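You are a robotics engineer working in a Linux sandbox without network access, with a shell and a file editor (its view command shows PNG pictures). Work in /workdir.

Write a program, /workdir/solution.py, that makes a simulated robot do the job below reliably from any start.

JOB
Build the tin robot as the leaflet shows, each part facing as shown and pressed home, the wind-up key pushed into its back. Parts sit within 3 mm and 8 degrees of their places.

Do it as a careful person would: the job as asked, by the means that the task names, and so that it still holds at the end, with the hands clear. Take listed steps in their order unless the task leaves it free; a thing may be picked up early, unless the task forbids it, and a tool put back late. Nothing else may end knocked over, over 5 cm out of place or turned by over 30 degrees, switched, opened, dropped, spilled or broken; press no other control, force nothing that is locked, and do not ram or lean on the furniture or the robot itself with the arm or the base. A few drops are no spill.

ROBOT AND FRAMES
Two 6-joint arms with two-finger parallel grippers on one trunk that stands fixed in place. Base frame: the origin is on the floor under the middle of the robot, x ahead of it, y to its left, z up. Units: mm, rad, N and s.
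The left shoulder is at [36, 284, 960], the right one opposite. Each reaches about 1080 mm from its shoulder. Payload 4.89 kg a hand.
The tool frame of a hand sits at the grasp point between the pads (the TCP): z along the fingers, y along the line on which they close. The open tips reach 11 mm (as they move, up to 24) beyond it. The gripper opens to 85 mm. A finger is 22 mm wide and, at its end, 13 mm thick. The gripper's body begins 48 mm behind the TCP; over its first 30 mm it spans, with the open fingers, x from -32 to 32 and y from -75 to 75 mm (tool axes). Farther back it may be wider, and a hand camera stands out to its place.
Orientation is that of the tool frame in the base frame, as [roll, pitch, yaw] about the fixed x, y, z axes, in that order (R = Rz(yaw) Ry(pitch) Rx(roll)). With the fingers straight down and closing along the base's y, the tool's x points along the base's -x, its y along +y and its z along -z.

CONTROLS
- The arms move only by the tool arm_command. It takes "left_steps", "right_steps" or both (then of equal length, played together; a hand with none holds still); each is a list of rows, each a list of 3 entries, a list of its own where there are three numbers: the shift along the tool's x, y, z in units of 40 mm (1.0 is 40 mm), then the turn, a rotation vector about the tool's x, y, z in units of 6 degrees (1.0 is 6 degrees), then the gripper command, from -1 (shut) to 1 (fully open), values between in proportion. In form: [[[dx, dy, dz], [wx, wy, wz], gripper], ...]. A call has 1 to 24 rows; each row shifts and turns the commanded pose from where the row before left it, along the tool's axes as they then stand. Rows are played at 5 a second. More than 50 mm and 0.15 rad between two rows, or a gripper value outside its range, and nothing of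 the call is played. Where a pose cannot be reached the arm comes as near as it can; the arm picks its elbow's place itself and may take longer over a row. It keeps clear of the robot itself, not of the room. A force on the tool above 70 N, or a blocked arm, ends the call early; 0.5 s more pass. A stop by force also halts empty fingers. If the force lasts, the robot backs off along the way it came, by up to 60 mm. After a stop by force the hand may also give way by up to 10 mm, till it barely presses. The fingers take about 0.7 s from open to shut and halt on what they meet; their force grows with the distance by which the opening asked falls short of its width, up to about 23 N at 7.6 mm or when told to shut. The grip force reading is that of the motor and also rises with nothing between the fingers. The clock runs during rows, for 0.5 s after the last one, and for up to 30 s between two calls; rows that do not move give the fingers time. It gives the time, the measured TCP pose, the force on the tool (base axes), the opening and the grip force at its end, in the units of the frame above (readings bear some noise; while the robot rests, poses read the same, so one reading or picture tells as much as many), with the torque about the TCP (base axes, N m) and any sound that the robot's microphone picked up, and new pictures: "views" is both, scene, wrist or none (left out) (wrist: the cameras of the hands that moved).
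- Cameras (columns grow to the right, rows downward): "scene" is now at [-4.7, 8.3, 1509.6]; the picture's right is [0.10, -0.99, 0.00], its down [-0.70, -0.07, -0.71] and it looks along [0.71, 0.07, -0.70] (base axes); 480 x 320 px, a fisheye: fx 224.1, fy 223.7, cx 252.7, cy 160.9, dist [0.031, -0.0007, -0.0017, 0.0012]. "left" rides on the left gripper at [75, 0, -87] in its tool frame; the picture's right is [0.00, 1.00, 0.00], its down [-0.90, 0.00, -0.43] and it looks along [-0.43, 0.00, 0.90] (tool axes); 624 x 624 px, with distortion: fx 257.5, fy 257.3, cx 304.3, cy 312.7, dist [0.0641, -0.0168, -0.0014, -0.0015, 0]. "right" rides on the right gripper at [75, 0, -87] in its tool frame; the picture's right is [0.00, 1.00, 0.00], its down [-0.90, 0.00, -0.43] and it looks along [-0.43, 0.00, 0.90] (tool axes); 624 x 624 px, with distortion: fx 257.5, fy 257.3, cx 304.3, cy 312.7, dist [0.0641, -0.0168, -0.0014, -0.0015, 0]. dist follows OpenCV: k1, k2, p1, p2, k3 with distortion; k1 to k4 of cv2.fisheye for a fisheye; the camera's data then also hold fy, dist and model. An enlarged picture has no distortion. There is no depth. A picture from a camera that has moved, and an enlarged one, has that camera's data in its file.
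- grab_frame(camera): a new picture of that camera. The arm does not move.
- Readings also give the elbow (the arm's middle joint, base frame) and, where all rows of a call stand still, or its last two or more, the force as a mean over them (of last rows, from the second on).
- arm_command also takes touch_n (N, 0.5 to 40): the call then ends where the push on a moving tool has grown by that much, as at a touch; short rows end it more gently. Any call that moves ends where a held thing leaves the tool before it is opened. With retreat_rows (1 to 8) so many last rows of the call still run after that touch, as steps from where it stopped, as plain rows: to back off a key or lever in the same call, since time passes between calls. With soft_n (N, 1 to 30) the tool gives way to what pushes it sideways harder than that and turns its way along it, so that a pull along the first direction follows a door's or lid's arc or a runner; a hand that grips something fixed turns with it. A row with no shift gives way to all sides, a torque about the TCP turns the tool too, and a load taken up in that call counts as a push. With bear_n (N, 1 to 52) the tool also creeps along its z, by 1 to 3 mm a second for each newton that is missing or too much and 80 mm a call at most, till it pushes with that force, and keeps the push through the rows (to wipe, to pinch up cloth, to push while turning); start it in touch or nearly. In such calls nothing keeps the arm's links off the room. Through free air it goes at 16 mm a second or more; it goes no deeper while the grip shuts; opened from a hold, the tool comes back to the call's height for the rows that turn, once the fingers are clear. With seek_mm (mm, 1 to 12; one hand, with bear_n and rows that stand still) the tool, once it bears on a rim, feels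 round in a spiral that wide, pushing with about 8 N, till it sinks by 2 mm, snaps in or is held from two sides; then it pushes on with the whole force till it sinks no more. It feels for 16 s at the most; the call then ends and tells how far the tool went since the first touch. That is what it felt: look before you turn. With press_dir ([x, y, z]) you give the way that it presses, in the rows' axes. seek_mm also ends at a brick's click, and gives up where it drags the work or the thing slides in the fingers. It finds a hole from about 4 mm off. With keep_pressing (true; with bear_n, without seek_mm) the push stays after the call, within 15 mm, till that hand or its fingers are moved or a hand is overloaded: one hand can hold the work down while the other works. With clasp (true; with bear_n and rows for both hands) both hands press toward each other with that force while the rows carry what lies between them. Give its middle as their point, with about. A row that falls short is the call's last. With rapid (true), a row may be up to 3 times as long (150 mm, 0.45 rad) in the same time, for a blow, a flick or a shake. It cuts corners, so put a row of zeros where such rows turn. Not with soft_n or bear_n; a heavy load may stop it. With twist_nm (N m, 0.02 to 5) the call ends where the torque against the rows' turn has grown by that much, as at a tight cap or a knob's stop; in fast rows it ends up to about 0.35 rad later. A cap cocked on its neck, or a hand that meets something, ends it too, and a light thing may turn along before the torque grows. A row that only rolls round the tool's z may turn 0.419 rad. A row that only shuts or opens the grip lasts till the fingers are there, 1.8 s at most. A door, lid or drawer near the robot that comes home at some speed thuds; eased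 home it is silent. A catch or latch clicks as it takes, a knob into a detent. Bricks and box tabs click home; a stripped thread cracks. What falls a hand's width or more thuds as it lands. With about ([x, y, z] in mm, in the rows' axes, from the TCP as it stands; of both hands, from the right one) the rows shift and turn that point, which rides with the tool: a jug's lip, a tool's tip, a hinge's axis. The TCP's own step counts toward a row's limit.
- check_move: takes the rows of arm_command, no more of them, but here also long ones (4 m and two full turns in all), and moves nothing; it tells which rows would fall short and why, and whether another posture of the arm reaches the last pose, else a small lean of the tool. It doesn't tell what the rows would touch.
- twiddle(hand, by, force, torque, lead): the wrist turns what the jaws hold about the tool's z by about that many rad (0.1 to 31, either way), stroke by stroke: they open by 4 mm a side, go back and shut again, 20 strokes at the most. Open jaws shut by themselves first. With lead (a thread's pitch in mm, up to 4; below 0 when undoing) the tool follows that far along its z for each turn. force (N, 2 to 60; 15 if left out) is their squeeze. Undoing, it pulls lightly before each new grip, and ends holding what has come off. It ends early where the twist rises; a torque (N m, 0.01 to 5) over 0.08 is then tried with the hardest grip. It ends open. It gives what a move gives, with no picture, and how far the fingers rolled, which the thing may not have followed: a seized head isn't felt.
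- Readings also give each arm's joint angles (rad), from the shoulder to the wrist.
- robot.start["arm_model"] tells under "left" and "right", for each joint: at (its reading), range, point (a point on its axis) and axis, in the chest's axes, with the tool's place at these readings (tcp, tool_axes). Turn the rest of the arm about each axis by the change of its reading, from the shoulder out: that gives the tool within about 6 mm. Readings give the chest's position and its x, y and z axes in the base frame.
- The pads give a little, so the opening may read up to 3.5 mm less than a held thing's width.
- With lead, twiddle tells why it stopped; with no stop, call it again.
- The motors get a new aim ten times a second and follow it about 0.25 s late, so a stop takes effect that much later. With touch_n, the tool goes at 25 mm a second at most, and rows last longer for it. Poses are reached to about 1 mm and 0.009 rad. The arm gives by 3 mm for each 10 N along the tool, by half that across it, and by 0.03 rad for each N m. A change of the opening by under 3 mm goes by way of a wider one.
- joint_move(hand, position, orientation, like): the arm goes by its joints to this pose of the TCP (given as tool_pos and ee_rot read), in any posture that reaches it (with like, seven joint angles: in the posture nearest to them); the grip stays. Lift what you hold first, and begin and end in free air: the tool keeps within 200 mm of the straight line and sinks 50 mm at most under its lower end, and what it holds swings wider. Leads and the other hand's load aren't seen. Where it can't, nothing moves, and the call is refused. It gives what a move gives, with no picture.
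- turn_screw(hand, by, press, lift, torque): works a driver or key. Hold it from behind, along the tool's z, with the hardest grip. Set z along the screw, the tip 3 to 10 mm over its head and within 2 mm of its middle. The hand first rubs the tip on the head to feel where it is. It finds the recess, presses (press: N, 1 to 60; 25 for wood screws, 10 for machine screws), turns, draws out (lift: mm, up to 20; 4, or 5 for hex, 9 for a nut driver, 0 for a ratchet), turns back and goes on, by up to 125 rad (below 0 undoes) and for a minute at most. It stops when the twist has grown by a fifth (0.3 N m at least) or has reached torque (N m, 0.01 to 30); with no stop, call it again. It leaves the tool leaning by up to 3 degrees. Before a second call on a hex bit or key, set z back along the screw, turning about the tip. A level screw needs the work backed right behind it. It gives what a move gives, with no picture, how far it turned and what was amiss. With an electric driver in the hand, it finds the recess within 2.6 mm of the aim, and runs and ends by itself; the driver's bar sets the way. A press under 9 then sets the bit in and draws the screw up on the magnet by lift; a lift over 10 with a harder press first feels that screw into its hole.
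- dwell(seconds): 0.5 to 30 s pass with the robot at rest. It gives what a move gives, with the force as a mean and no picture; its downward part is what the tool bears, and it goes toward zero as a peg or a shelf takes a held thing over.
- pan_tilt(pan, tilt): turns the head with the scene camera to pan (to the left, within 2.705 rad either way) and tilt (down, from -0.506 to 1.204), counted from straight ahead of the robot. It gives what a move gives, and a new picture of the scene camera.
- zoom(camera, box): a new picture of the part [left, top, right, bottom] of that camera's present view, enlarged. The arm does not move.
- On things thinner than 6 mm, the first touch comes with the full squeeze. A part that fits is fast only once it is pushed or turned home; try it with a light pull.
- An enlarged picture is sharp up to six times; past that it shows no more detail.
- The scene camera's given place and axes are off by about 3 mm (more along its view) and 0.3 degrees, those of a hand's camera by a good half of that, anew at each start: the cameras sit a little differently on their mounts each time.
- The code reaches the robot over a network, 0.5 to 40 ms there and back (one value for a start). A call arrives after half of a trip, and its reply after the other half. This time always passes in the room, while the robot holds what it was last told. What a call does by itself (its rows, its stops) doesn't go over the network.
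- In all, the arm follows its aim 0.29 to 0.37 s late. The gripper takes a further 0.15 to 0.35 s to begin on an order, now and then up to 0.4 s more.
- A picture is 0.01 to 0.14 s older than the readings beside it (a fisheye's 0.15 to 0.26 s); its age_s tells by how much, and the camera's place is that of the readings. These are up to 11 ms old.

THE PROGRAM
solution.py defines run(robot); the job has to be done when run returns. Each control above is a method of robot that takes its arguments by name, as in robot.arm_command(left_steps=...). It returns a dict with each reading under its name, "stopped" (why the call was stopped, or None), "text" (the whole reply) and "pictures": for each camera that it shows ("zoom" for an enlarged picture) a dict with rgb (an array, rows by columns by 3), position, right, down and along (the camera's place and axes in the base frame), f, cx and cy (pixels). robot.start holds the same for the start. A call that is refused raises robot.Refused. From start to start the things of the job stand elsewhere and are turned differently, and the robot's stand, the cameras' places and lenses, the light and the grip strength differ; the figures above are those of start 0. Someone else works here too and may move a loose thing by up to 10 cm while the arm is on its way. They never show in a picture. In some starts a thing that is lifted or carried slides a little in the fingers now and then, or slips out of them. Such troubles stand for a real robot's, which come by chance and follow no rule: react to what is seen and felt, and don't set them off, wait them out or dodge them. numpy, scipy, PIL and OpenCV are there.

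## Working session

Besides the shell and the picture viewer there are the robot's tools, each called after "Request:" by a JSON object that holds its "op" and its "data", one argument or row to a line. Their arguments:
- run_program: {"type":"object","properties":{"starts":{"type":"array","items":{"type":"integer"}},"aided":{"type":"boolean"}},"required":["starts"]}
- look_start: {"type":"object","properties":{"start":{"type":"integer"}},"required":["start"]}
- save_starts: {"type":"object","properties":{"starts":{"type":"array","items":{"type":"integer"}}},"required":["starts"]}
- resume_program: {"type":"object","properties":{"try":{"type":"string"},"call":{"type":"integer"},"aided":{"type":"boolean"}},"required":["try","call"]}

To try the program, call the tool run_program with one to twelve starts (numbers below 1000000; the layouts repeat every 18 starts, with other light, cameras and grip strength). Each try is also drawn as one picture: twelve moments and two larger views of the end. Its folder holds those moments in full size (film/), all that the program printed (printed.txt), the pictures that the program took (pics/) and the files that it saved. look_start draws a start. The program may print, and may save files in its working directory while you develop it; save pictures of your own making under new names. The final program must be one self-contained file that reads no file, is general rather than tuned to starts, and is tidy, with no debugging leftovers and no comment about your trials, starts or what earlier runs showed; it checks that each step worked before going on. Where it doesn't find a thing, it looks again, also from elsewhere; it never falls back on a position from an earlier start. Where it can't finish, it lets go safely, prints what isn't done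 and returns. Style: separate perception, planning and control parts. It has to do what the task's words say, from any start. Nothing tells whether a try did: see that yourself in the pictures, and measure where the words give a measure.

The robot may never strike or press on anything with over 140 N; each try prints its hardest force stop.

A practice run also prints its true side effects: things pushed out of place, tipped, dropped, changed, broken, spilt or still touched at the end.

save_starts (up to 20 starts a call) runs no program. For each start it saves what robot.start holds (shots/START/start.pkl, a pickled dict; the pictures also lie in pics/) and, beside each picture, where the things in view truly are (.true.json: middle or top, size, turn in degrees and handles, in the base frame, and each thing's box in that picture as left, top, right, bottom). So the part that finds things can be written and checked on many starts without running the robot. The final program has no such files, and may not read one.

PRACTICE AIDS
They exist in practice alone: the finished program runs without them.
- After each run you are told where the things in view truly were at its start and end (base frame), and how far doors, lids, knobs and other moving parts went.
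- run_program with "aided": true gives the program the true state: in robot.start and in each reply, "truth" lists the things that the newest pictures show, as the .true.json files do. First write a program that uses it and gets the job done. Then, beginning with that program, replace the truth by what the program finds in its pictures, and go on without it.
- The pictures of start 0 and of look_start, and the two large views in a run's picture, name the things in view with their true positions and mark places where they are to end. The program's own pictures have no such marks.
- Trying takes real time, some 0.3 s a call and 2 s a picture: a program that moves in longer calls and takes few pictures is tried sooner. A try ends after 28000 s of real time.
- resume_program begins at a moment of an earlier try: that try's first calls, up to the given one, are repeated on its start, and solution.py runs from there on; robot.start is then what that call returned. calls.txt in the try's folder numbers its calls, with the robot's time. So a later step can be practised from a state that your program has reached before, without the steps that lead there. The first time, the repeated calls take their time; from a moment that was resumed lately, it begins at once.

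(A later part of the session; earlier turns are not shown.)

```bash
cd /workdir && sed -n 80,140p dev/trace.py; ls dev
```

```text
class Stop(BaseException): pass
def at_step(self):
    save(self, f'{len(self.world.toy)} {PARTS[len(self.world.toy)]}')
    if STOP_AFTER is not None and len(self.world.toy) > STOP_AFTER: raise Stop
def lst(T): return '; '.join(f'{t.kind} {t.middle[0]:.1f},{t.middle[1]:.1f},{np.degrees(yaw_of(t.pose)):.0f}' + ('' if t.upright else f' up{t.pose[2,:3]}') for t in T)
def pre_look(s):
    if s.world: save(s, 'look_around')
    s._known = {id(t) for t in s.world.loose} if s.world else set(); s._keep = list(s.world.loose) if s.world else []
def surveyed(s, r):
    say('found', lst([t for t in s.world.loose if id(t) not in s._known]), 'MISSING' * bool(s.world.missing), *s.world.missing.elements()); s._keep = []
wrapm('lay_foundation', lambda s: save(s, 'foundation'))
wrapm('do_step', at_step)
wrapm('take', None, lambda s, h, t, g: say('  took', lst([t]), h.name, f'w {h.width} ({g.width:.1f}) tilt {np.degrees(np.arccos(min(1,-h.tool[2,2]))):.0f}', P(h.hold @ g.grip)))
wrapm('insert', None, lambda s, r, h, st: say(f'  insert {r}', P(inv(s.world.toy[0].pose @ st.seat) @ h.tool @ h.hold)))
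wrapm('offsets', None, lambda s, r, v, ks: say('  offs', [x.n for x in v], '; '.join(f'{PARTS[k]} ' + ('None' if x is None else P(x)) for k, x in zip(ks, r))))
wrapm('press_bow', lambda s, h, z: say('  BOW', h.name, round(float(z), 1)))
wrapm('nudge', lambda s, t: say('  NUDGE', lst([t])))
wrapm('push', lambda s, st, f=0: say('  PUSH', st.kind, st.seat[0, 3], f, 'unlatched', s.unlatched(s.built)))
wrapm('put_down', lambda s, h, p, **k: say('  put', lst([Thing(h.load.kind, p)]), f'tilt {np.degrees(np.arccos(min(1,-(p@inv(h.hold))[2,2]))):.0f}'))
for _n in ('line_up', 'go', 'tell_front', 'set_free', 'inspect', 'search', 'review', 'work', 'circle'): wrapm(_n)
wrapm('look_around', pre_look, surveyed)
_fingers = Hand.fingers
def fingers(self, width):
    _fingers(self, width)
    if _TAG[0] == 'take' and width < 1: say('   shut', self.width)
Hand.fingers = fingers
_find = find_parts
def find_parts(views, wanted, allowed, known=(), toppled=False):
    wanted = list(wanted); r = _find(views, wanted, allowed, known, toppled)
    if wanted and toppled:
        say('  find', wanted, [getattr(v, 'n', 0) for v in views], [(lst([t]), round(x, 2)) for t, x in r.items()])
        for v in views: dump(v, list(r))
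    return r
_ident = identify
def identify(views, kinds, allowed, known):
    t0 = time.process_time(); t, s = _ident(views, kinds, allowed, known)
    say('  ident', kinds, [v.n for v in views], lst([t]) if t else None, round(float(s), 2), f'{time.process_time()-t0:.0f}s')
    for v in views: dump(v, [t] if t else [])
    return t, s
_badge = badge_evidence
def badge_evidence(t, v, b):
    r = _badge(t, v, b)
    if r: say('  badge', lst([t]), v.n, round(float(r), 2)); dump(v, [t])
    return r
TIME_CAP = 2200
_check = Hand.check_load
def check_load(self):
    if self.body.state['time'] > TIME_CAP and not _STOPPED: _STOPPED.append(1); raise Stop
    if self.load and self.width < self.grasp.width - 5: say('  SLIP', self.load.kind, 'w', self.width, self.tool[:3, 3])
    _check(self)
_STOPPED = []
Hand.check_load = check_load
_run = run
def run(robot):
    global RESUME
    if robot.start.get('time', 1) < 0.5: RESUME = None
    if RESUME: robot.start['pictures'] = {h: None for h in HANDS}
    init = Builder.__init__
    def init2(self, r):
        init(self, r)
        if RESUME:
__pycache__
after_hip.pkl
ba0.py
cases.py
colours.pkl
core.py
crop.py
droptest.py
ed.py
ends.py
fake.py
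fing.pkl
fit0.pkl
geom0.py
grip.pkl
inject.py
lib0.py
models0.py
ov.py
show.py
solution_043.py
src_026
src_028
src_029
src_030
src_032
src_033
src_035
src_037
src_043
src_ctx3
st.py
standup.py
t1.py
t_badge.py
t_badge2.py
t_badge3.py
t_ident.py
t_key.py
t_lanes.py
t_lanes2.py
t_level.py
t_nudge.py
t_off.py
t_survey.py
tiles
tr.py
trace.py
x_key.py
x_latch.py
x_pop.py
x_tap.py
xlib.py
```

```bash
cd /workdir && sed -n 100,300p runs/044_start22/trace.txt | cut -c1-240
```

```text
[365 c167]   fit search [50, 51, 52, 53] hip 0.34/1107 [ 0.6 -0.2 -0. ] r[0.  0.  0.2]
[365 c167]   fit search [50, 51, 52, 53] hip 0.34/1107 [ 0.6 -0.2 -0. ] r[0.  0.  0.2]
[365 c167]   fit search [50, 51, 52, 53] hip 0.45/1104 [-0.2  0.2 -0.5] r[-0.   0.3  0.1]
[365 c167]   fit search [50, 51, 52, 53] hip 0.45/1104 [-0.2  0.2 -0.5] r[-0.   0.3  0.1]
[365 c167]   fit search [50, 51, 52, 53] hip 0.35/1099 [ 0.5 -0.1 -0. ] r[-0.  -0.   0.4]
[365 c167]   fit search [50, 51, 52, 53] hip 0.35/1099 [ 0.5 -0.1 -0. ] r[-0.   0.   0.4]
[365 c167]   fit search [50, 51, 52, 53] hip 0.46/1099 [-0.1  0.1 -0.5] r[-0.3  0.4  0.2]
[365 c167]   fit search [50, 51, 52, 53] hip 0.46/1099 [-0.1  0.1 -0.5] r[-0.3  0.4  0.2]
[365 c167]   ident ['hip'] [50, 51, 52, 53] hip 680.0,228.3,-5 0.28 20s
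[394 c170]   badge hip 680.1,228.3,-5 54 1.72
[394 c170] found hip 680.1,228.3,-5 
[394 c170] == state 5 hip call 170 cpu 83
[403 c173]   fit take [55] hip 0.50/351 [-0.1  0.1 -0. ] r[ 0.   0.  -0.2]
[410 c176]    shut 57.0
[410 c176]   took hip 680.0,228.5,-5 left w 57.0 (57.0) tilt 0 [0.5 0.  1. ] r[0. 0. 0.]
[417 c180]   fit line_up [56, 57] toy 0.42/1500 [ 0.5 -0.5  0.1] r[ 0.1 -0.2 -1. ] | hip 0.43/449 [-0.3 -0.3  0.7] r[ 0.7 -0.6 -0.1]
[417 c180]   fit line_up [56, 57] hip 0.43/449 [-0.  -0.   0.1] r[ 0.  -0.3 -0. ]
[422 c182]   insert True [ 0.1 -0.2  0.6] r[-0.1 -0.1  0.1]
[422 c183]    > l {'bear_n': 7} [-0.5  1.6  6.6] w 57.0 z 833.9 heard: snap 
[427 c186]   fit offsets [58] toy 0.40/1277 [-0.8  0.4  0.1] r[-0.1 -0.1 -0.4]
[427 c186]   fit offsets [58] hip 0.51/366 [-0.2  0.3 -1.4] r[ 0.  0. -0.]
[427 c186]   offs [58] hip [-0.2  0.3  0.1] r[ 0.  0. -0.]
[427 c186] == state 6 motor call 186 cpu 86
[436 c190]   fit take [59] motor 0.65/289 [-1.   0.6  0. ] r[ 0.  -0.   0.5]
[441 c192]    shut 28.0
[441 c192]   took motor 920.0,-374.6,162 right w 28.0 (27.8) tilt 0 [0.3 0.  0.7] r[0. 0. 0.]
[449 c196]   fit line_up [60, 61] toy 0.38/1225 [ 0.7 -0.4  0.2] r[0.  0.  0.6] | motor 0.65/447 [ 0.3  0.1 -0.4] r[0.2 0.  0.5]
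[449 c196]   fit line_up [60, 61] motor 0.65/447 [-0. -0.  0.] r[ 0.  0. -0.]
[456 c200]   insert True [-0.1 -0.2  0.1] r[-0.2 -0.   0.1]
[458 c203]   fit offsets [62] toy 0.48/768 [0.9 0.9 0.2] r[-0.1 -0.   0.2]
[458 c203]   fit offsets [62] motor 0.65/261 [ 0.2  0.3 -1.6] r[ 0.  -0.3  0.2]
[458 c203]   offs [62] motor [ 0.2  0.3 -0.1] r[ 0.  -0.3  0.2]
[458 c203] == state 7 chest call 203 cpu 89
[467 c207]   fit take [63] chest 0.46/699 [-0.5  0.7  0. ] r[ 0.  -0.   0.4]
[474 c210]    shut 50.1
[474 c210]   took chest 814.1,224.4,-143 left w 50.1 (50.0) tilt 0 [0.4 0.  0.5] r[0. 0. 0.]
[484 c215]   fit line_up [64, 65] toy 0.41/1672 [-1.3 -1.3  0.2] r[ 0.  -0.1 -0.6] | chest 0.48/1328 [-0.7  0.2  0.1] r[-0.3 -0.   0.2]
[484 c215]   fit line_up [64, 65] chest 0.48/1328 [-0.  0. -0.] r[ 0. -0. -0.]
[484 c215]   badge chest 740.6,-45.5,90 65 -0.33
[490 c219]    > l {'soft_n': 30, 'touch_n': 3} [ 1.  -0.4 -1. ] w 50.1 z 890.3 heard: snap | stopped in row 8 (left hand): the force on the too 
[492 c219]   insert True [-0.1 -0.1  0.2] r[-0.1 -0.  -0.2]
[495 c222]   fit offsets [66] toy 0.41/1514 [-0.6  0.7  0. ] r[-0.2 -0.2  0. ]
[495 c222]   fit offsets [66] chest 0.46/882 [-0.   0.1 -1.5] r[-0.4 -0.2 -0. ]
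[495 c222]   offs [66] chest [-0.   0.1 -0. ] r[-0.4 -0.2 -0. ]
[495 c222] == state 8 panel call 222 cpu 95
[507 c226]   fit take [67] panel 0.65/333 [-1.3  0.7  0. ] r[ 0.   0.  -0.7]
[514 c229]    shut 39.8
[514 c229]   took panel 805.5,-402.0,32 right w 39.8 (40.2) tilt 0 [-0.   0.   0.9] r[0. 0. 0.]
[524 c234]   fit line_up [68, 69] toy 0.44/2096 [ 1.3 -0.8  0.3] r[ 0.1 -0.1  0.1] | panel 0.56/429 [ 0.2 -0.1 -0.3] r[-0.1  1.   0.1]
[524 c234]   fit line_up [68, 69] panel 0.56/431 [-0.1 -0.   0. ] r[ 0.   0.2 -0. ]
[530 c236]   insert True [ 0.2 -0.  -0. ] r[ 0.1 -0.  -0.4]
[533 c239]   fit offsets [70] toy 0.36/1330 [0.5 0.5 0. ] r[-0.1  0.2 -0. ]
[533 c239]   fit offsets [70] panel 0.55/284 [ 0.  -0.4 -1.6] r[ 1.1 -0.1 -0.9]
[533 c239]   offs [70] panel [ 0.  -0.4 -0.1] r[ 1.1 -0.1 -0.9]
[533 c239] == state 9 key call 239 cpu 98
[546 c243]   fit take [71] key 0.53/291 [ 0.   0.9 -0. ] r[-0.  -0.   0.5]
[554 c246]    shut 37.5
[554 c246]   took key 708.9,150.2,-134 right w 37.5 (38.8) tilt 0 [-0.2  0.   0.6] r[0. 0. 0.]
[565 c251]   fit line_up [72, 73] toy 0.49/1131 [ 2.  -1.3  0.2] r[ 0.   0.1 -0.1] | key 0.64/387 [-0.2 -0.3 -0.5] r[0.1 0.4 0.5]
[565 c251]   fit line_up [72, 73] key 0.64/388 [-0.1  0.   0.1] r[ 0.   0.2 -0. ]
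[573 c257]   fit line_up [74, 75] toy 0.48/822 [-0.  -9.5  0.4] r[ 0.2 -0.  -2. ] | key 0.56/340 [ 0.2  0.3 -0. ] r[-0.1  0.4 -0.1]
[573 c257]   fit line_up [74, 75] key 0.56/347 [-0.4 -0.   0.5] r[-0.3  0.7 -0. ]
[576 c258]   insert False [-2.2 48.2 -0.8] r[-0.7  0.2  2. ]
[576 c260]   fit line_up [76, 77] toy 0.41/943 [-0.3 -0.3  0.4] r[ 0.   0.1 -0.3] | key 0.65/385 [-0.2 -0.2  0.2] r[ 0.4 -0.1  0. ]
[576 c260]   fit line_up [76, 77] key 0.66/385 [-0.  0.  0.] r[-0.  0. -0.]
[581 c264]   fit line_up [78, 79] toy 0.51/852 [ 0.6 -5.2  0.4] r[ 0.1  0.1 -1.4] | key 0.55/318 [-0.   0.4  0.2] r[0.  0.9 0.1]
[581 c264]   fit line_up [78, 79] key 0.56/320 [-0.1 -0.1  0.1] r[0.  0.1 0.1]
[583 c265]   insert False [-1.8 48.3  0.1] r[-1.  -0.3  1.4]
[583 c267]   fit line_up [80, 81] toy 0.44/930 [ 0.6 -0.4  0.1] r[-0.   0.1 -0.2] | key 0.63/385 [ 0.2 -0.2  0. ] r[ 0.3 -0.6 -0. ]
[583 c267]   fit line_up [80, 81] key 0.63/385 [-0. -0.  0.] r[-0.  0.  0.]
[590 c272]   fit line_up [82, 83] toy 0.46/793 [ -0.8 -12.1   0.1] r[ 0.1  0.  -2.6] | key 0.58/347 [-0.3 -0.2  0.1] r[-0.4  0.1  0. ]
[590 c272]   fit line_up [82, 83] key 0.59/348 [-0.2  0.   0.2] r[ 0.   0.3 -0.1]
[592 c273]   insert False [-2.1 48.3  0.1] r[-0.4  0.5  2.3]
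[592 c273] TROUBLE in do_step the key does not go in
[592 c273]   put key 770.0,120.0,-135 tilt 1
[600 c276]    > r {'soft_n': 30, 'touch_n': 3} [0.2 0.3 0.2] w 37.5 z 764.7 stopped in row 22 (right hand): the force on the t 
[608 c279]   fit put_down [84] key 0.54/291 [-0.4  0.   0. ] r[-0.   0.   0.1]
[608 c279] == state look_around call 279 cpu 108
[625 c294]   fit look_around [85, 86, 87, 88, 89, 90, 91, 92] toy 0.41/3341 [0.4 1.3 0. ] r[0.  0.  0.2]
[625 c294] found  
[638 c297]   fit take [93] head 0.61/364 [-0.6 -0.3 -0. ] r[-0.  -0.  -0.4]
[646 c300]    shut 40.2
[646 c300]   took head 616.6,-49.9,176 left w 40.2 (40.8) tilt 15 [ 0.   0.  -0.4] r[ 0. -0.  0.]
[646 c300]   put head 740.0,210.0,180 tilt 15
[650 c302]    > l {'soft_n': 30, 'touch_n': 3} [-0.4 -0.2  1.2] w 40.2 z 771.4 stopped in row 21 (left hand): the force on the to 
[658 c305]   fit put_down [94] head 0.60/367 [0.4 0.5 0. ] r[-0.  -0.   0.4]
[658 c305] == state 9 key call 305 cpu 117
[673 c310]   fit take [95] key 0.51/292 [-1.1  0.3  0. ] r[0.  0.  1.1]
[683 c315]    shut 37.0
[683 c315]   took key 770.5,120.0,-135 right w 37.0 (38.8) tilt 0 [-0.   0.   0.7] r[0. 0. 0.]
[691 c319]   fit line_up [96, 97] toy 0.51/1168 [ 2.9 -0.8  0. ] r[-0.  -0.  -0.4] | key 0.66/406 [ 0.2  0.  -0.4] r[ 0.1  0.2 -0. ]
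[691 c319]   fit line_up [96, 97] key 0.66/406 [-0. -0.  0.] r[0.1 0.  0. ]
[697 c323]   fit line_up [98, 99] toy 0.12/774 [-0.8 -8.8  0.2] r[-0.   0.  -0.1] | key 0.53/330 [ 0.6  0.1 -0.3] r[ 0.1  0.1 -0.1]
[697 c323]   fit line_up [98, 99] key 0.51/332 [-0.6 -0.1  0.7] r[0.2 0.9 0.2]
[697 c323] TROUBLE in line_up the toy or the held key is not as expected
[700 c324]   put key 770.0,120.0,-136 tilt 0
[707 c327]    > r {'soft_n': 30, 'touch_n': 3} [-1.6 -0.9  0.6] w 37.0 z 764.8 stopped in row 22 (right hand): the force on the t 
[715 c330]   fit put_down [100] key 0.49/291 [ 0.2 -0.1  0. ] r[-0.   0.  -0.3]
[715 c330] == state look_around call 330 cpu 121
[731 c345]   fit look_around [101, 102, 103, 104, 105, 106, 107, 108] toy 0.43/3202 [-7.2  3.7  0. ] r[-0.   0.  -1.6]
[731 c345]   find ['key'] [101, 102, 103, 104, 105, 106, 107, 108] [('key 769.0,119.0,-135', np.float64(0.79))]
[756 c353]   fit search [109, 110, 111, 112] key 0.20/1055 [0.7 0.3 0. ] r[-0.  -0.   2.8]
[756 c353]   fit search [109, 110, 111, 112] key 0.21/1055 [0.8 0.3 0. ] r[-0.  -0.   2.7]
[756 c353]   fit search [109, 110, 111, 112] key 0.24/997 [ 2.   1.6 -5. ] r[13.2  4.4  8. ]
[756 c353]   fit search [109, 110, 111, 112] key 0.25/990 [ 2.1  1.6 -5.1] r[13.   4.5  7.8]
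[756 c353]   fit search [109, 110, 111, 112] key 0.17/1059 [ 0.4 -0.2  0. ] r[-0.  -0.  -1.1]
[756 c353]   fit search [109, 110, 111, 112] key 0.17/1062 [ 0.4 -0.2  0. ] r[-0.  -0.  -1.4]
[756 c353]   fit search [109, 110, 111, 112] key 0.25/981 [-2.6 -3.8 -4.8] r[  7.1   9.8 -16.8]
[756 c353]   fit search [109, 110, 111, 112] key 0.26/994 [-2.6 -3.8 -4.9] r[  7.7   9.5 -16.7]
[756 c353]   fit search [109, 110, 111, 112] key 0.18/1062 [ 0.3 -0.2 -0. ] r[ 0.   0.  -0.9]
[756 c353]   fit search [109, 110, 111, 112] key 0.18/1064 [ 0.3 -0.2 -0. ] r[ 0.  0. -1.]
[756 c353]   fit search [109, 110, 111, 112] key 0.25/969 [-2.7 -3.7 -4.7] r[  6.5  10.1 -17.3]
[756 c353]   fit search [109, 110, 111, 112] key 0.26/1002 [-2.6 -3.6 -4.9] r[  7.4   9.7 -17. ]
[756 c353]   fit search [109, 110, 111, 112] key 0.19/1134 [ 0.2 -0.2 -0. ] r[-0.   0.   0.4]
[756 c353]   fit search [109, 110, 111, 112] key 0.19/1134 [ 0.2 -0.2 -0. ] r[-0.   0.   0.4]
[756 c353]   fit search [109, 110, 111, 112] key 0.20/1136 [-0. -0. -0.] r[ 0.1 -0.6 -0. ]
[756 c353]   fit search [109, 110, 111, 112] key 0.20/1134 [-0.  -0.   0.1] r[ 0.2 -0.1 -0.1]
[756 c353]   fit search [109, 110, 111, 112] key 0.20/1062 [-0.   0.8 -0. ] r[0.  0.  1.2]
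[756 c353]   fit search [109, 110, 111, 112] key 0.20/1062 [ 0.   0.8 -0. ] r[0.  0.  1.1]
[756 c353]   fit search [109, 110, 111, 112] key 0.25/1012 [ 2.6  0.6 -4.2] r[-1.3 21.2  4.2]
[756 c353]   fit search [109, 110, 111, 112] key 0.26/1001 [ 2.7  0.7 -4.4] r[-1.1 21.2  4. ]
[756 c353]   fit search [109, 110, 111, 112] key 0.39/1134 [0.1 0.1 0. ] r[-0.  -0.  -0.4]
[756 c353]   fit search [109, 110, 111, 112] key 0.39/1134 [0.1 0.1 0. ] r[-0.  -0.  -0.4]
[756 c353]   fit search [109, 110, 111, 112] key 0.41/1135 [-0.  -0.1  0.2] r[-0.2  0.   0.1]
[756 c353]   fit search [109, 110, 111, 112] key 0.42/1135 [-0.  -0.1  0.3] r[-0.1  0.1  0.2]
[756 c353]   ident ['key'] [109, 110, 111, 112] key 769.9,118.7,-136 0.35 18s
[756 c353] found key 769.9,118.7,-136 
[756 c353] == state 9 key call 353 cpu 150
[783 c356]   fit take [113] key 0.53/292 [0.4 0.1 0. ] r[ 0. -0.  0.]
[791 c359]    shut 37.2
[791 c359]   took key 770.3,118.8,-136 left w 37.2 (38.8) tilt 0 [0.  0.  0.9] r[0. 0. 0.]
[795 c362]   fit line_up [114, 115] toy 0.39/1314 [-0.8 -0.2  0.4] r[ 0.1 -0.1 -0.5] | key 0.66/384 [-0.2  0.  -0. ] r[-0.3  0.2 -0.2]
[795 c362]   fit line_up [114, 115] key 0.66/384 [-0.   0.   0.1] r[-0.1  0.1 -0. ]
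[802 c368]   fit line_up [116, 117] toy 0.43/1027 [0.9 0.5 0.4] r[ 0.2 -0.   0.3] | key 0.54/276 [ 0.3  0.1 -0. ] r[-0.  -0.1  0. ]
[802 c368]   fit line_up [116, 117] key 0.54/274 [-0.  -0.   0.1] r[-0.1 -0.8  0.1]
[806 c371]   fit line_up [118, 119] toy 0.41/1154 [-0.1  0.3  0.5] r[ 0.1  0.  -0.1] | key 0.58/125 [ 0.1 -0.1 -0.1] r[ 0.1 -0.4 -0. ]
[806 c371]   fit line_up [118, 119] key 0.59/124 [-0.   0.1  0.1] r[ 0.3 -0.5  0.1]
[806 c371]   insert True [-0.9 -0.2  0.1] r[ 0.5 -0.2 -0.2]
[810 c374]   fit offsets [120] toy 0.42/981 [-2.3 -0.8  0.5] r[ 0.  -0.1 -0.3]
[810 c374]   fit offsets [120] key 0.27/195 [-0.2 -1.2 -1.2] r[-0.8 10.6  0.9]
[810 c374]   fit offsets [120] key 0.28/202 [ 0.1 -1.2 -1.4] r[1.5 4.9 2.3]
[810 c374]   fit offsets [120] key 0.33/171 [ 1.  -0.7 -0.7] r[0.2 4.1 1. ]
[810 c374]   fit offsets [120] key 0.67/196 [ 0.5 -0.6 -0.9] r[-3.1 14.1  0.5]
[810 c374]   fit offsets [120] key 0.67/196 [-0.  -0.8 -1. ] r[-3.1  2.8 -0.1]
[810 c374]   fit offsets [120] key 0.67/196 [ 0.2 -0.8 -1. ] r[-3.1 -8.7 -0.4]
[810 c374]   fit offsets [120] key 0.67/196 [ 0.6 -0.7 -0.8] r[ -2.9 -20.2  -0.7]
[810 c374]   fit offsets [120] key 0.28/201 [ 0.9 -1.4 -1. ] r[ -0.9 -17.9   0.9]
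[810 c374]   fit offsets [120] key 0.18/210 [-0.6 -1.5 -0. ] r[  2.6 -15.3   1.7]
[810 c374]   offs [120] key [ 0.2  0.8 -1. ] r[-3.   2.7 -0.1]
[810 c374] == state 10 yoke call 374 cpu 157
[814 c376]   fit take [121] yoke 0.53/507 [-0.  -0.3  0. ] r[-0.  -0.   0.2]
[820 c378]    shut 9.9
[820 c378]   took yoke 921.5,41.4,-99 left w 9.9 (10.4) tilt 15 [0.1 0.  0.1] r[ 0. -0. -0.]
[820 c378]   put yoke 770.0,120.0,180 tilt 15
[826 c380]    > l {'soft_n': 30, 'touch_n': 3} [0.2 0.7 0. ] w 9.9 z 804.6 stopped in row 22 (left hand): the force on the to 
[834 c383]   fit put_down [122] yoke 0.53/506 [-0.2 -0.2  0. ] r[-0.   0.   0.3]
[842 c387]   fit take [123] yoke 0.55/539 [-0.1  0.7 -0. ] r[ 0.  -0.  -0.1]
[849 c390]    shut 9.9
[849 c390]   took yoke 770.2,119.7,-180 right w 9.9 (10.4) tilt 0 [-0.   0.  -0.1] r[0. 0. 0.]
[856 c394]   fit line_up [124, 125] toy 0.41/2102 [2.2 1.4 0.1] r[0.1 0.1 0.3] | yoke 0.50/836 [ 0.5 -0.2 -0.1] r[ 0.1 -0.1 -0. ]
[856 c394]   fit line_up [124, 125] yoke 0.50/835 [ 0. -0.  0.] r[0. 0. 0.]
[856 c394]   badge yoke 690.9,-41.2,-100 125 1.73
[860 c396]    > r {'soft_n': 30, 'touch_n': 3} [-1.  -0.5 -0.4] w 9.9 z 922.5 heard: snap | stopped in row 13 (right hand): the force on the t 
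[863 c396]   insert True [-0.1  0.4  0.9] r[0.1 0.1 0.1]
[866 c399]   fit offsets [126] toy 0.37/1523 [0.4 0.7 0.6] r[0.1 0.  0.1]
[866 c399]   fit offsets [126] yoke 0.58/527 [-0.   0.1 -1.2] r[0.  0.  0.5]
[866 c399]   offs [126] yoke [-0.   0.1  0.3] r[0.  0.  0.5]
[866 c399] == state 11 arm call 399 cpu 162
[871 c402]   fit take [127] arm 0.49/376 [-0.5  0.4 -0. ] r[-0. -0.  0.]
[877 c404]    shut 28.0
[877 c404]   took arm 853.8,-292.6,-113 right w 28.0 (27.8) tilt 0 [-0.1  0.   0.5] r[0. 0. 0.]
[886 c409]   fit line_up [128, 129] toy 0.36/1868 [-0.7 -0.4  0.4] r[-0.  0.  0.] | arm 0.46/601 [-0.4  0.5  0.2] r[0.2 0.4 0. ]
[886 c409]   fit line_up [128, 129] arm 0.46/601 [0.1 0.1 0. ] r[ 0.1 -0.4  0. ]
[891 c413]    > r {'soft_n': 30, 'touch_n': 3} [0.  0.1 0.5] w 28.0 z 912.8 heard: snap | stopped in row 9 (right hand): the force on the to 
[894 c413]   insert True [ 0.4 -0.2  0.6] r[ 0.1 -0.3  0.3]
[896 c416]   fit offsets [130] toy 0.34/1798 [0.7 1.  0.6] r[ 0.1  0.2 -0. ]
[896 c416]   fit offsets [130] arm 0.46/371 [ 0.1  0.  -1.4] r[ 0.3 -1.3  0.5]
[896 c416]   offs [130] arm [0.1 0.  0.1] r[ 0.3 -1.3  0.5]
[896 c416] == state 12 arm call 416 cpu 166
[907 c420]   fit take [131] arm 0.52/377 [-0.2  0.4  0. ] r[ 0.  -0.  -0.4]
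[913 c422]    shut 27.8
[913 c422]   took arm 922.3,193.5,93 left w 27.8 (27.8) tilt 0 [0.3 0.  1. ] r[0. 0. 0.]
[925 c427]   fit line_up [132, 133] toy 0.37/2016 [-1.2 -0.9  0.4] r[-0.1 -0.1 -0.3] | arm 0.46/623 [ 0.3 -0.4  0.2] r[ 0.  -0.3 -0.4]
[925 c427]   fit line_up [132, 133] arm 0.46/624 [-0.1 -0.  -0. ] r[-0.1  0.2 -0. ]
[929 c431]    > l {'soft_n': 30, 'touch_n': 3} [-0.1  0.4  0.4] w 27.8 z 922.5 stopped in row 5 (left hand): the force on the too 
[931 c432]    > l {'bear_n': 6} [-0.1  0.1  5.8] w 27.8 z 913.3 heard: snap, pop 
[932 c432]   insert True [ 0.6  0.  -0. ] r[ 0.   0.1 -0.2]
[936 c435]   fit offsets [134] toy 0.41/1945 [-0.8  0.6  0.6] r[-0.  -0.2  0.1]
[936 c435]   fit offsets [134] arm 0.46/374 [-0.1  0.2 -1.5] r[-0.1  1.7  0.3]
[936 c435]   offs [134] arm [-0.1  0.2 -0. ] r[-0.1  1.7  0.3]
[936 c435]   PUSH arm 52.4 0 unlatched 1
[943 c438]    > r {'soft_n': 30, 'touch_n': 3} [-0.7  0.2  1.8] w 13.6 z 920.1 stopped in row 13 (right hand): the force on the t 
[948 c439]   PUSH arm -52.4 0 unlatched 1
[950 c441]    > r {'soft_n': 30, 'touch_n': 3} [-0.7 -0.8 -0.1] w 13.6 z 919.8 stopped in row 13 (right hand): the force on the t 
[954 c442]   PUSH yoke 0.0 0 unlatched 1
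[956 c444]    > r {'soft_n': 30, 'touch_n': 3} [ 0.  -0.1  1. ] w 0.2 z 941.4 stopped in row 13 (right hand): the force on the t 
[960 c445]   PUSH panel 0.0 0 unlatched 1
[968 c448]    > l {'soft_n': 30, 'touch_n': 3} [0.1 0.  1. ] w 25.7 z 904.2 heard: snap | stopped in row 15 (left hand): the force on the to 
[972 c449] == state 13 collar call 449 cpu 170
[980 c453]   fit take [135] collar 0.73/110 [-0.3  0.2 -0. ] r[-0.  0.  0.]
[986 c455]    shut 27.8
```

```bash
cd /workdir && cat dev/tr.py; cat dev/ov.py; cat src/b_fit.py
```

```text
import sys; sys.path.insert(0,'/workdir/dev'); sys.path.insert(0,'/workdir')
from xlib import *
import truth
NAME={'robot foot unit':'feet','toe lamp':'lamp','ribbed leg':'leg','hip block':'hip','clockwork motor':'motor','chest shell':'chest','dial panel':'panel','wind-up key':'key','shoulder yoke':'yoke','claw arm':'arm','neck collar':'collar','robot head':'head','head beacon':'beacon','aerial':'aerial'}
def true_things(s):
    out=[]
    for t in truth.things(s%18):
        if t['name'] in NAME:
            k=NAME[t['name']]; m=SHAPES[k].middle
            out.append(Thing(k,on_table(*t['centre'][:2],D(t['yaw']))@shift(-m[0],-m[1],0)))
    return out
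def tiles(s): return [unlog(l[1]) for l in pickle.load(open(f'/workdir/dev/tiles/{s}.pkl','rb'))]
import sys; sys.path.insert(0,'/workdir/dev')
from core import *
import pickle
def loadview(run,n):
    tag,d,things=pickle.load(open(f'{run}/v/{n}.pkl','rb')); g=d['given']
    v=View(dict(rgb=cv2.imdecode(d['rgb'],1),cx=d['c'][0],cy=d['c'][1],position=g[:3,3],right=g[:3,0],down=g[:3,1],along=g[:3,2],f=d['gf']),d['camera'],d['error'],d['hands'])
    return tag,v,[Thing(k,p) for k,p in things]
def draw(v,T,tag=''):
    im=np.ascontiguousarray(v.rgb[...,::-1])
    for t in T:
        p,d,w=visible_edges([t],v,T,1.2)
        for q,a in zip(v.project(p),w): cv2.circle(im,tuple((q*4).round().astype(int).tolist()),3,(255,0,255) if a>.5 else (255,255,0),-1,cv2.LINE_AA,2)
    im=np.ascontiguousarray(im[::-1,::-1]); cv2.putText(im,tag,(5,25),0,.8,(255,255,255),2); return im
if __name__=='__main__':
    run,idx=sys.argv[1],eval(sys.argv[2]); cols=int(sys.argv[3]) if len(sys.argv)>3 else 3; size=int(sys.argv[4]) if len(sys.argv)>4 else 500
    ims=[]
    for n in idx:
        tag,v,T=loadview(run,abs(n)); ims.append(cv2.resize(draw(v,T if n>=0 else [],f'{n} {tag}'),(size,size),interpolation=cv2.INTER_AREA))
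    ims+=[ims[0]*0]*(-len(ims)%cols)
    cv2.imwrite('/tmp/ov.png',np.vstack([np.hstack(ims[i:i+cols]) for i in range(0,len(ims),cols)]))


# --------------------------------------------------------------- perception

CAMERA_IN_TOOL = shift(75, 0, -87.5) @ turn(y=-0.4457) @ turn(z=np.pi / 2)


def mounted(error):
    """The pose by which a camera is off, from its shift, turn and focal error."""
    return shift(*error[:3]) @ turn(*error[3:6])


def orientation(normals):
    """Which of 8 orientations each edge has."""
    return np.round(np.arctan2(normals[:, 1], normals[:, 0]) * 8 / np.pi).astype(int) % 8


class View:
    """An enlarged (pinhole) picture with the camera that took it."""

    def __init__(self, picture, camera, error, hands=()):
        self.rgb, self.camera, self.hands = picture['rgb'], camera, hands
        self.centre = np.array([picture['cx'], picture['cy']], float)
        self.given = shift(*picture['position'])
        axes = np.array([picture['right'], picture['down'], picture['along']]).T
        self.given[:3, :3] = Rotation.from_matrix(axes).as_matrix()
        self.given_focal = picture['f']
        self.smooth = cv2.GaussianBlur(self.rgb.astype(np.float32) / 255, (0, 0), 0.8)
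        self.correct(error)

    def correct(self, error):
        self.error = error
        self.pose = self.given @ mounted(error)
        self.eye = self.pose[:3, 3]
        self.focal = self.given_focal * (1 + error[6])

    def local(self, points):
        return (points - self.eye) @ self.pose[:3, :3]

    def project(self, points):
        local = self.local(points)
        return local[..., :2] / local[..., 2:].clip(1) * self.focal + self.centre

    def scale(self, point):
        """Pixels per mm at this point."""
        return self.focal / max(self.local(point)[2], 1)

    def inside(self, pixels, margin=3):
        return ((pixels >= margin) & (pixels < len(self.rgb) - margin)).all(-1)

    def onto(self, pixels, height=TABLE_Z):
        """Where the rays of these pixels meet a level plane."""
        flat = (np.asarray(pixels, float) - self.centre) / self.focal
        rays = np.concatenate([flat, np.ones_like(flat[..., :1])], -1) @ self.pose[:3, :3].T
        return self.eye + rays * (height - self.eye[2]) / np.minimum(rays[..., 2:], -1e-3)

    def unhidden(self, points, blockers):
        """Which points are in the picture and hidden neither by the fingers nor by a blocker."""
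        seen = self.inside(self.project(points))
        covers = [(b.shape, b.pose, -0.08) for b in blockers]
        covers += [(finger_shape(round(width), name == self.camera), tool, 0.8) for name, tool, width in self.hands]
        for shape, pose, grow in covers:
            back = inv(pose)
            if seen.any():
                seen[seen] = ~shape.hides(apply(back, points[seen]), apply(back, self.eye), grow)
        return seen

    def edge_distance(self):
        """For each of 8 orientations, how far (px) each pixel lies from an edge of about that orientation."""
        slopes = np.stack([cv2.Sobel(self.smooth, cv2.CV_32F, *axis) for axis in ((1, 0), (0, 1))])
        size = np.hypot(*slopes)
        across, down = np.take_along_axis(slopes, size.argmax(2)[None, ..., None], 3)[..., 0]
        faint = 1000 * max(3.2 * np.median(size.max(2)), 0.07)
        edges = cv2.Canny((1000 * across).astype(np.int16), (1000 * down).astype(np.int16),
                          faint, 1.6 * faint, L2gradient=True)
        angle = np.arctan2(down, across)
        alike = [(edges > 0) & (np.abs(wrap(angle - k * np.pi / 8, np.pi)) < 0.4) for k in range(8)]
        return np.stack([cv2.distanceTransform((~mask).astype(np.uint8), cv2.DIST_L2, 3) for mask in alike])

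    def normals(self, points, direction):
        """The pixels of edge points, and the edges' normals in the picture."""
        pixels = self.project(points)
        tangent = self.project(points + 0.1 * direction) - pixels
        return pixels, np.c_[-tangent[:, 1], tangent[:, 0]] / (norm(tangent, axis=1)[:, None] + 1e-9)

    def edge_match(self, pixels, normals, tolerance):
        """From 0 to 1: how near these pixels lie to edges with these normals."""
        u, v = np.moveaxis((pixels + 0.5).clip(0, len(self.rgb) - 1).astype(int), -1, 0)
        return 1 / (1 + (self.edge_distance[orientation(normals), v, u] / max(tolerance, 1.0)) ** 4)

    def edge_profiles(self, pixels, normals, half):
        """Edge strength along each normal, from -half to half pixels."""
        steps = np.arange(-half - 1, half + 2)[:, None]
        sideways = np.c_[-normals[:, 1], normals[:, 0]]
        colour = 0
        for offset in (-2, 0, 2):
            line = ((pixels + offset * sideways)[:, None] + normals[:, None] * steps).astype(np.float32)
            colour = colour + cv2.remap(self.smooth, line, None, cv2.INTER_LINEAR, borderMode=cv2.BORDER_REPLICATE)
        return norm(colour[:, 2:] - colour[:, :-2], axis=2) / 3


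@functools.lru_cache(maxsize=None)
def finger_shape(width, own):
    """A hand as it hides things from its own camera or from another one."""
    blocks = hand_blocks(width)
    if own:
        blocks[:4] = [((-20, 20), (-24, 24), (-100, -48))]
    return Shape([('black', block(*b)) for b in blocks])


def visible_edges(things, view, blockers, gap):
    """Edge points of the things in the base frame, their directions and their weights."""
    found = [(np.zeros((0, 3)), np.zeros((0, 3)), np.zeros(0))]
    for thing in things:
        if not view.inside(view.project(thing.middle), -thing.shape.radius * view.scale(thing.middle)) or \
                view.local(thing.middle)[2] < thing.shape.radius:
            continue
        points, direction, weight = thing.shape.outline(apply(inv(thing.pose), view.eye), gap)
        points = apply(thing.pose, points)
        seen = view.unhidden(points, [t for t in {*things, *blockers} if t is not thing])
        weight = weight * np.where(points[:, 2] < TABLE_Z + 1, 0.3, 1.0)
        found.append((points[seen], direction[seen] @ thing.pose[:3, :3].T, weight[seen]))
    return [np.concatenate(column) for column in zip(*found)]


def edge_offsets(view, points, direction, reach):
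    """Pixels, normals, offsets (px) to the picture's edges within reach (px), and their strengths."""
    pixels, normals = view.normals(points, direction)
    half = int(3 * reach) + 2
    profile = view.edge_profiles(pixels, normals, half) ** 2
    peaks = (profile / (profile.max(1, keepdims=True) + 0.03 ** 2)) ** 2
    steps = np.arange(-half, half + 1)
    near = peaks * np.exp(-steps ** 2 / 2 / reach ** 2)
    offset = near @ steps / (near.sum(1) + 1e-9)
    peak = peaks * np.exp(-(steps - offset[:, None]) ** 2 / 2 / max(reach / 2, 1.2) ** 2)
    offset = peak @ steps / (peak.sum(1) + 1e-9)
    return pixels, normals, offset, near.sum(1) / (near.sum(1) + 0.3)


def edge_equations(view, points, direction, weight, reach_mm):
    """Edge offsets (mm), their weights, and their slopes by a point's shift and by the camera's error."""
    scale = view.scale(points.mean(0))
    reach = max(reach_mm * scale, 1.0)
    pixels, normals, offset, strength = edge_offsets(view, points, direction, reach)
    local = view.local(points)
    slope = np.c_[normals, -(normals * local[:, :2]).sum(1) / local[:, 2]] * view.focal / local[:, 2:] / scale
    by_camera = np.c_[-slope, -np.cross(local, slope), (normals * (pixels - view.centre)).sum(1) / scale]
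    weight = weight * strength / (1 + (offset / reach) ** 2)
    return offset / scale, weight, slope @ view.pose[:3, :3].T, by_camera


class Group:
    """Things that a fit moves as one, by about slack (shifts, then turns) along the axes of frame.

    After the fit, share is the part of their visible edges that the pictures confirm.
    """

    def __init__(self, things, slack, frame=None):
        self.things, self.slack = things, slack
        self.frame = shift(*things[0].pose[:3, 3]) if frame is None else frame
        self.share = self.length = 0.0


def seek(group, views, blockers=(), count=1500):
    """Move a group to the best match within 2.5 times its slack, by ever finer random trials."""
    blockers, frame, slack = {*blockers, *group.things}, group.frame, np.array(group.slack)
    gap = 1.5 if len(group.things) == 1 else 3.0
    edges = [(view, *visible_edges(group.things, view, blockers, gap)) for view in views]
    edges = [(view, points, view.normals(points, way)[1], weight)
             for view, points, way, weight in edges if len(points) > 5]
    if not edges:
        return
    lever = np.sqrt(np.mean([norm(e[1] - frame[:3, 3], axis=1).mean() ** 2 for e in edges])) + 5
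    random = np.random.default_rng(0)
    trials = np.vstack([np.zeros(6), random.normal(size=(2 * count, 6)).clip(-2.5, 2.5) * slack])
    for tolerance in (1.6, 0.9, 0.5, 0.35):
        turns = frame[:3, :3] @ Rotation.from_rotvec(trials[:, 3:]).as_matrix() @ frame[:3, :3].T
        origins = apply(frame, trials[:, :3])[:, None]
        score = sum(view.edge_match(view.project((points - frame[:3, 3]) @ turns.transpose(0, 2, 1) + origins),
                                    normals, tolerance * view.scale(points.mean(0))) @ weight
                    for view, points, normals, weight in edges) / sum(e[3].sum() for e in edges)
        best = trials[np.argsort(0.004 * np.square(trials / slack).sum(1) - score)[:count // 30]]
        spread = np.minimum(slack / 2, np.repeat((0.6 * tolerance, 0.6 * tolerance / lever), 3))
        trials = np.vstack([best, np.repeat(best, 29, 0) + random.normal(size=(29 * len(best), 6)) * spread])
    for thing in group.things:
        thing.pose = frame @ mounted(best[0]) @ inv(frame) @ thing.pose


def fit(groups, views, blockers=(), camera_slack=(1e-6,) * 7, reach=1.5, gap=1.0):
    """Move the groups, and correct the views' cameras, till the shapes lie on the pictures' edges."""
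    cameras = sorted({view.camera for view in views})
    blockers = {*blockers, *(thing for group in groups for thing in group.things)}
    stiffness = 1 / np.square(np.concatenate([g.slack for g in groups] + [camera_slack] * len(cameras)))
    own = np.arange(6 * len(groups)).reshape(-1, 6)
    lens = dict(zip(cameras, own.size + np.arange(7 * len(cameras)).reshape(-1, 7)))
    total = np.zeros(len(stiffness))
    for stage in (r for r in (4.0, 2.5, 1.5, 0.9, 0.5, 0.25) if r <= reach):
        edges = [(k, view, *visible_edges(g.things, view, blockers, gap))
                 for k, g in enumerate(groups) for view in views]
        moved = [np.eye(4)] * len(groups)
        for _ in range(3):
            matrix, pull, tally = np.diag(stiffness), -stiffness * total, np.zeros((len(groups), 2))
            for k, view, points, direction, weight in edges:
                if len(points) > 5:
                    points, frame = apply(moved[k], points), groups[k].frame
                    offset, used, slope, by_camera = edge_equations(view, points, direction, weight, stage)
                    by_turn = np.cross(points - frame[:3, 3], slope)
                    rows = np.c_[slope @ frame[:3, :3], by_turn @ frame[:3, :3], by_camera]
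                    index, weighted = np.r_[own[k], lens[view.camera]], rows.T * used * gap / (0.5 + stage) ** 2
                    matrix[np.ix_(index, index)] += weighted @ rows
                    pull[index] += weighted @ offset
                    tally[k] += used.sum() * gap, weight.sum() * gap
            step = np.linalg.solve(matrix, pull)
            total += step
            moved = [g.frame @ mounted(step[k]) @ inv(g.frame) @ m for g, k, m in zip(groups, own, moved)]
            for view in views:
                view.correct(view.error + step[lens[view.camera]])
        for group, move, (matched, length) in zip(groups, moved, tally):
            group.share, group.length = matched / max(length, 8.0), length
            for thing in group.things:
                thing.pose = move @ thing.pose
```

```bash
cd /workdir && python3 dev/ov.py runs/044_start22 "[72,73,74,75]" 2 800
```

```text
(no output)
```

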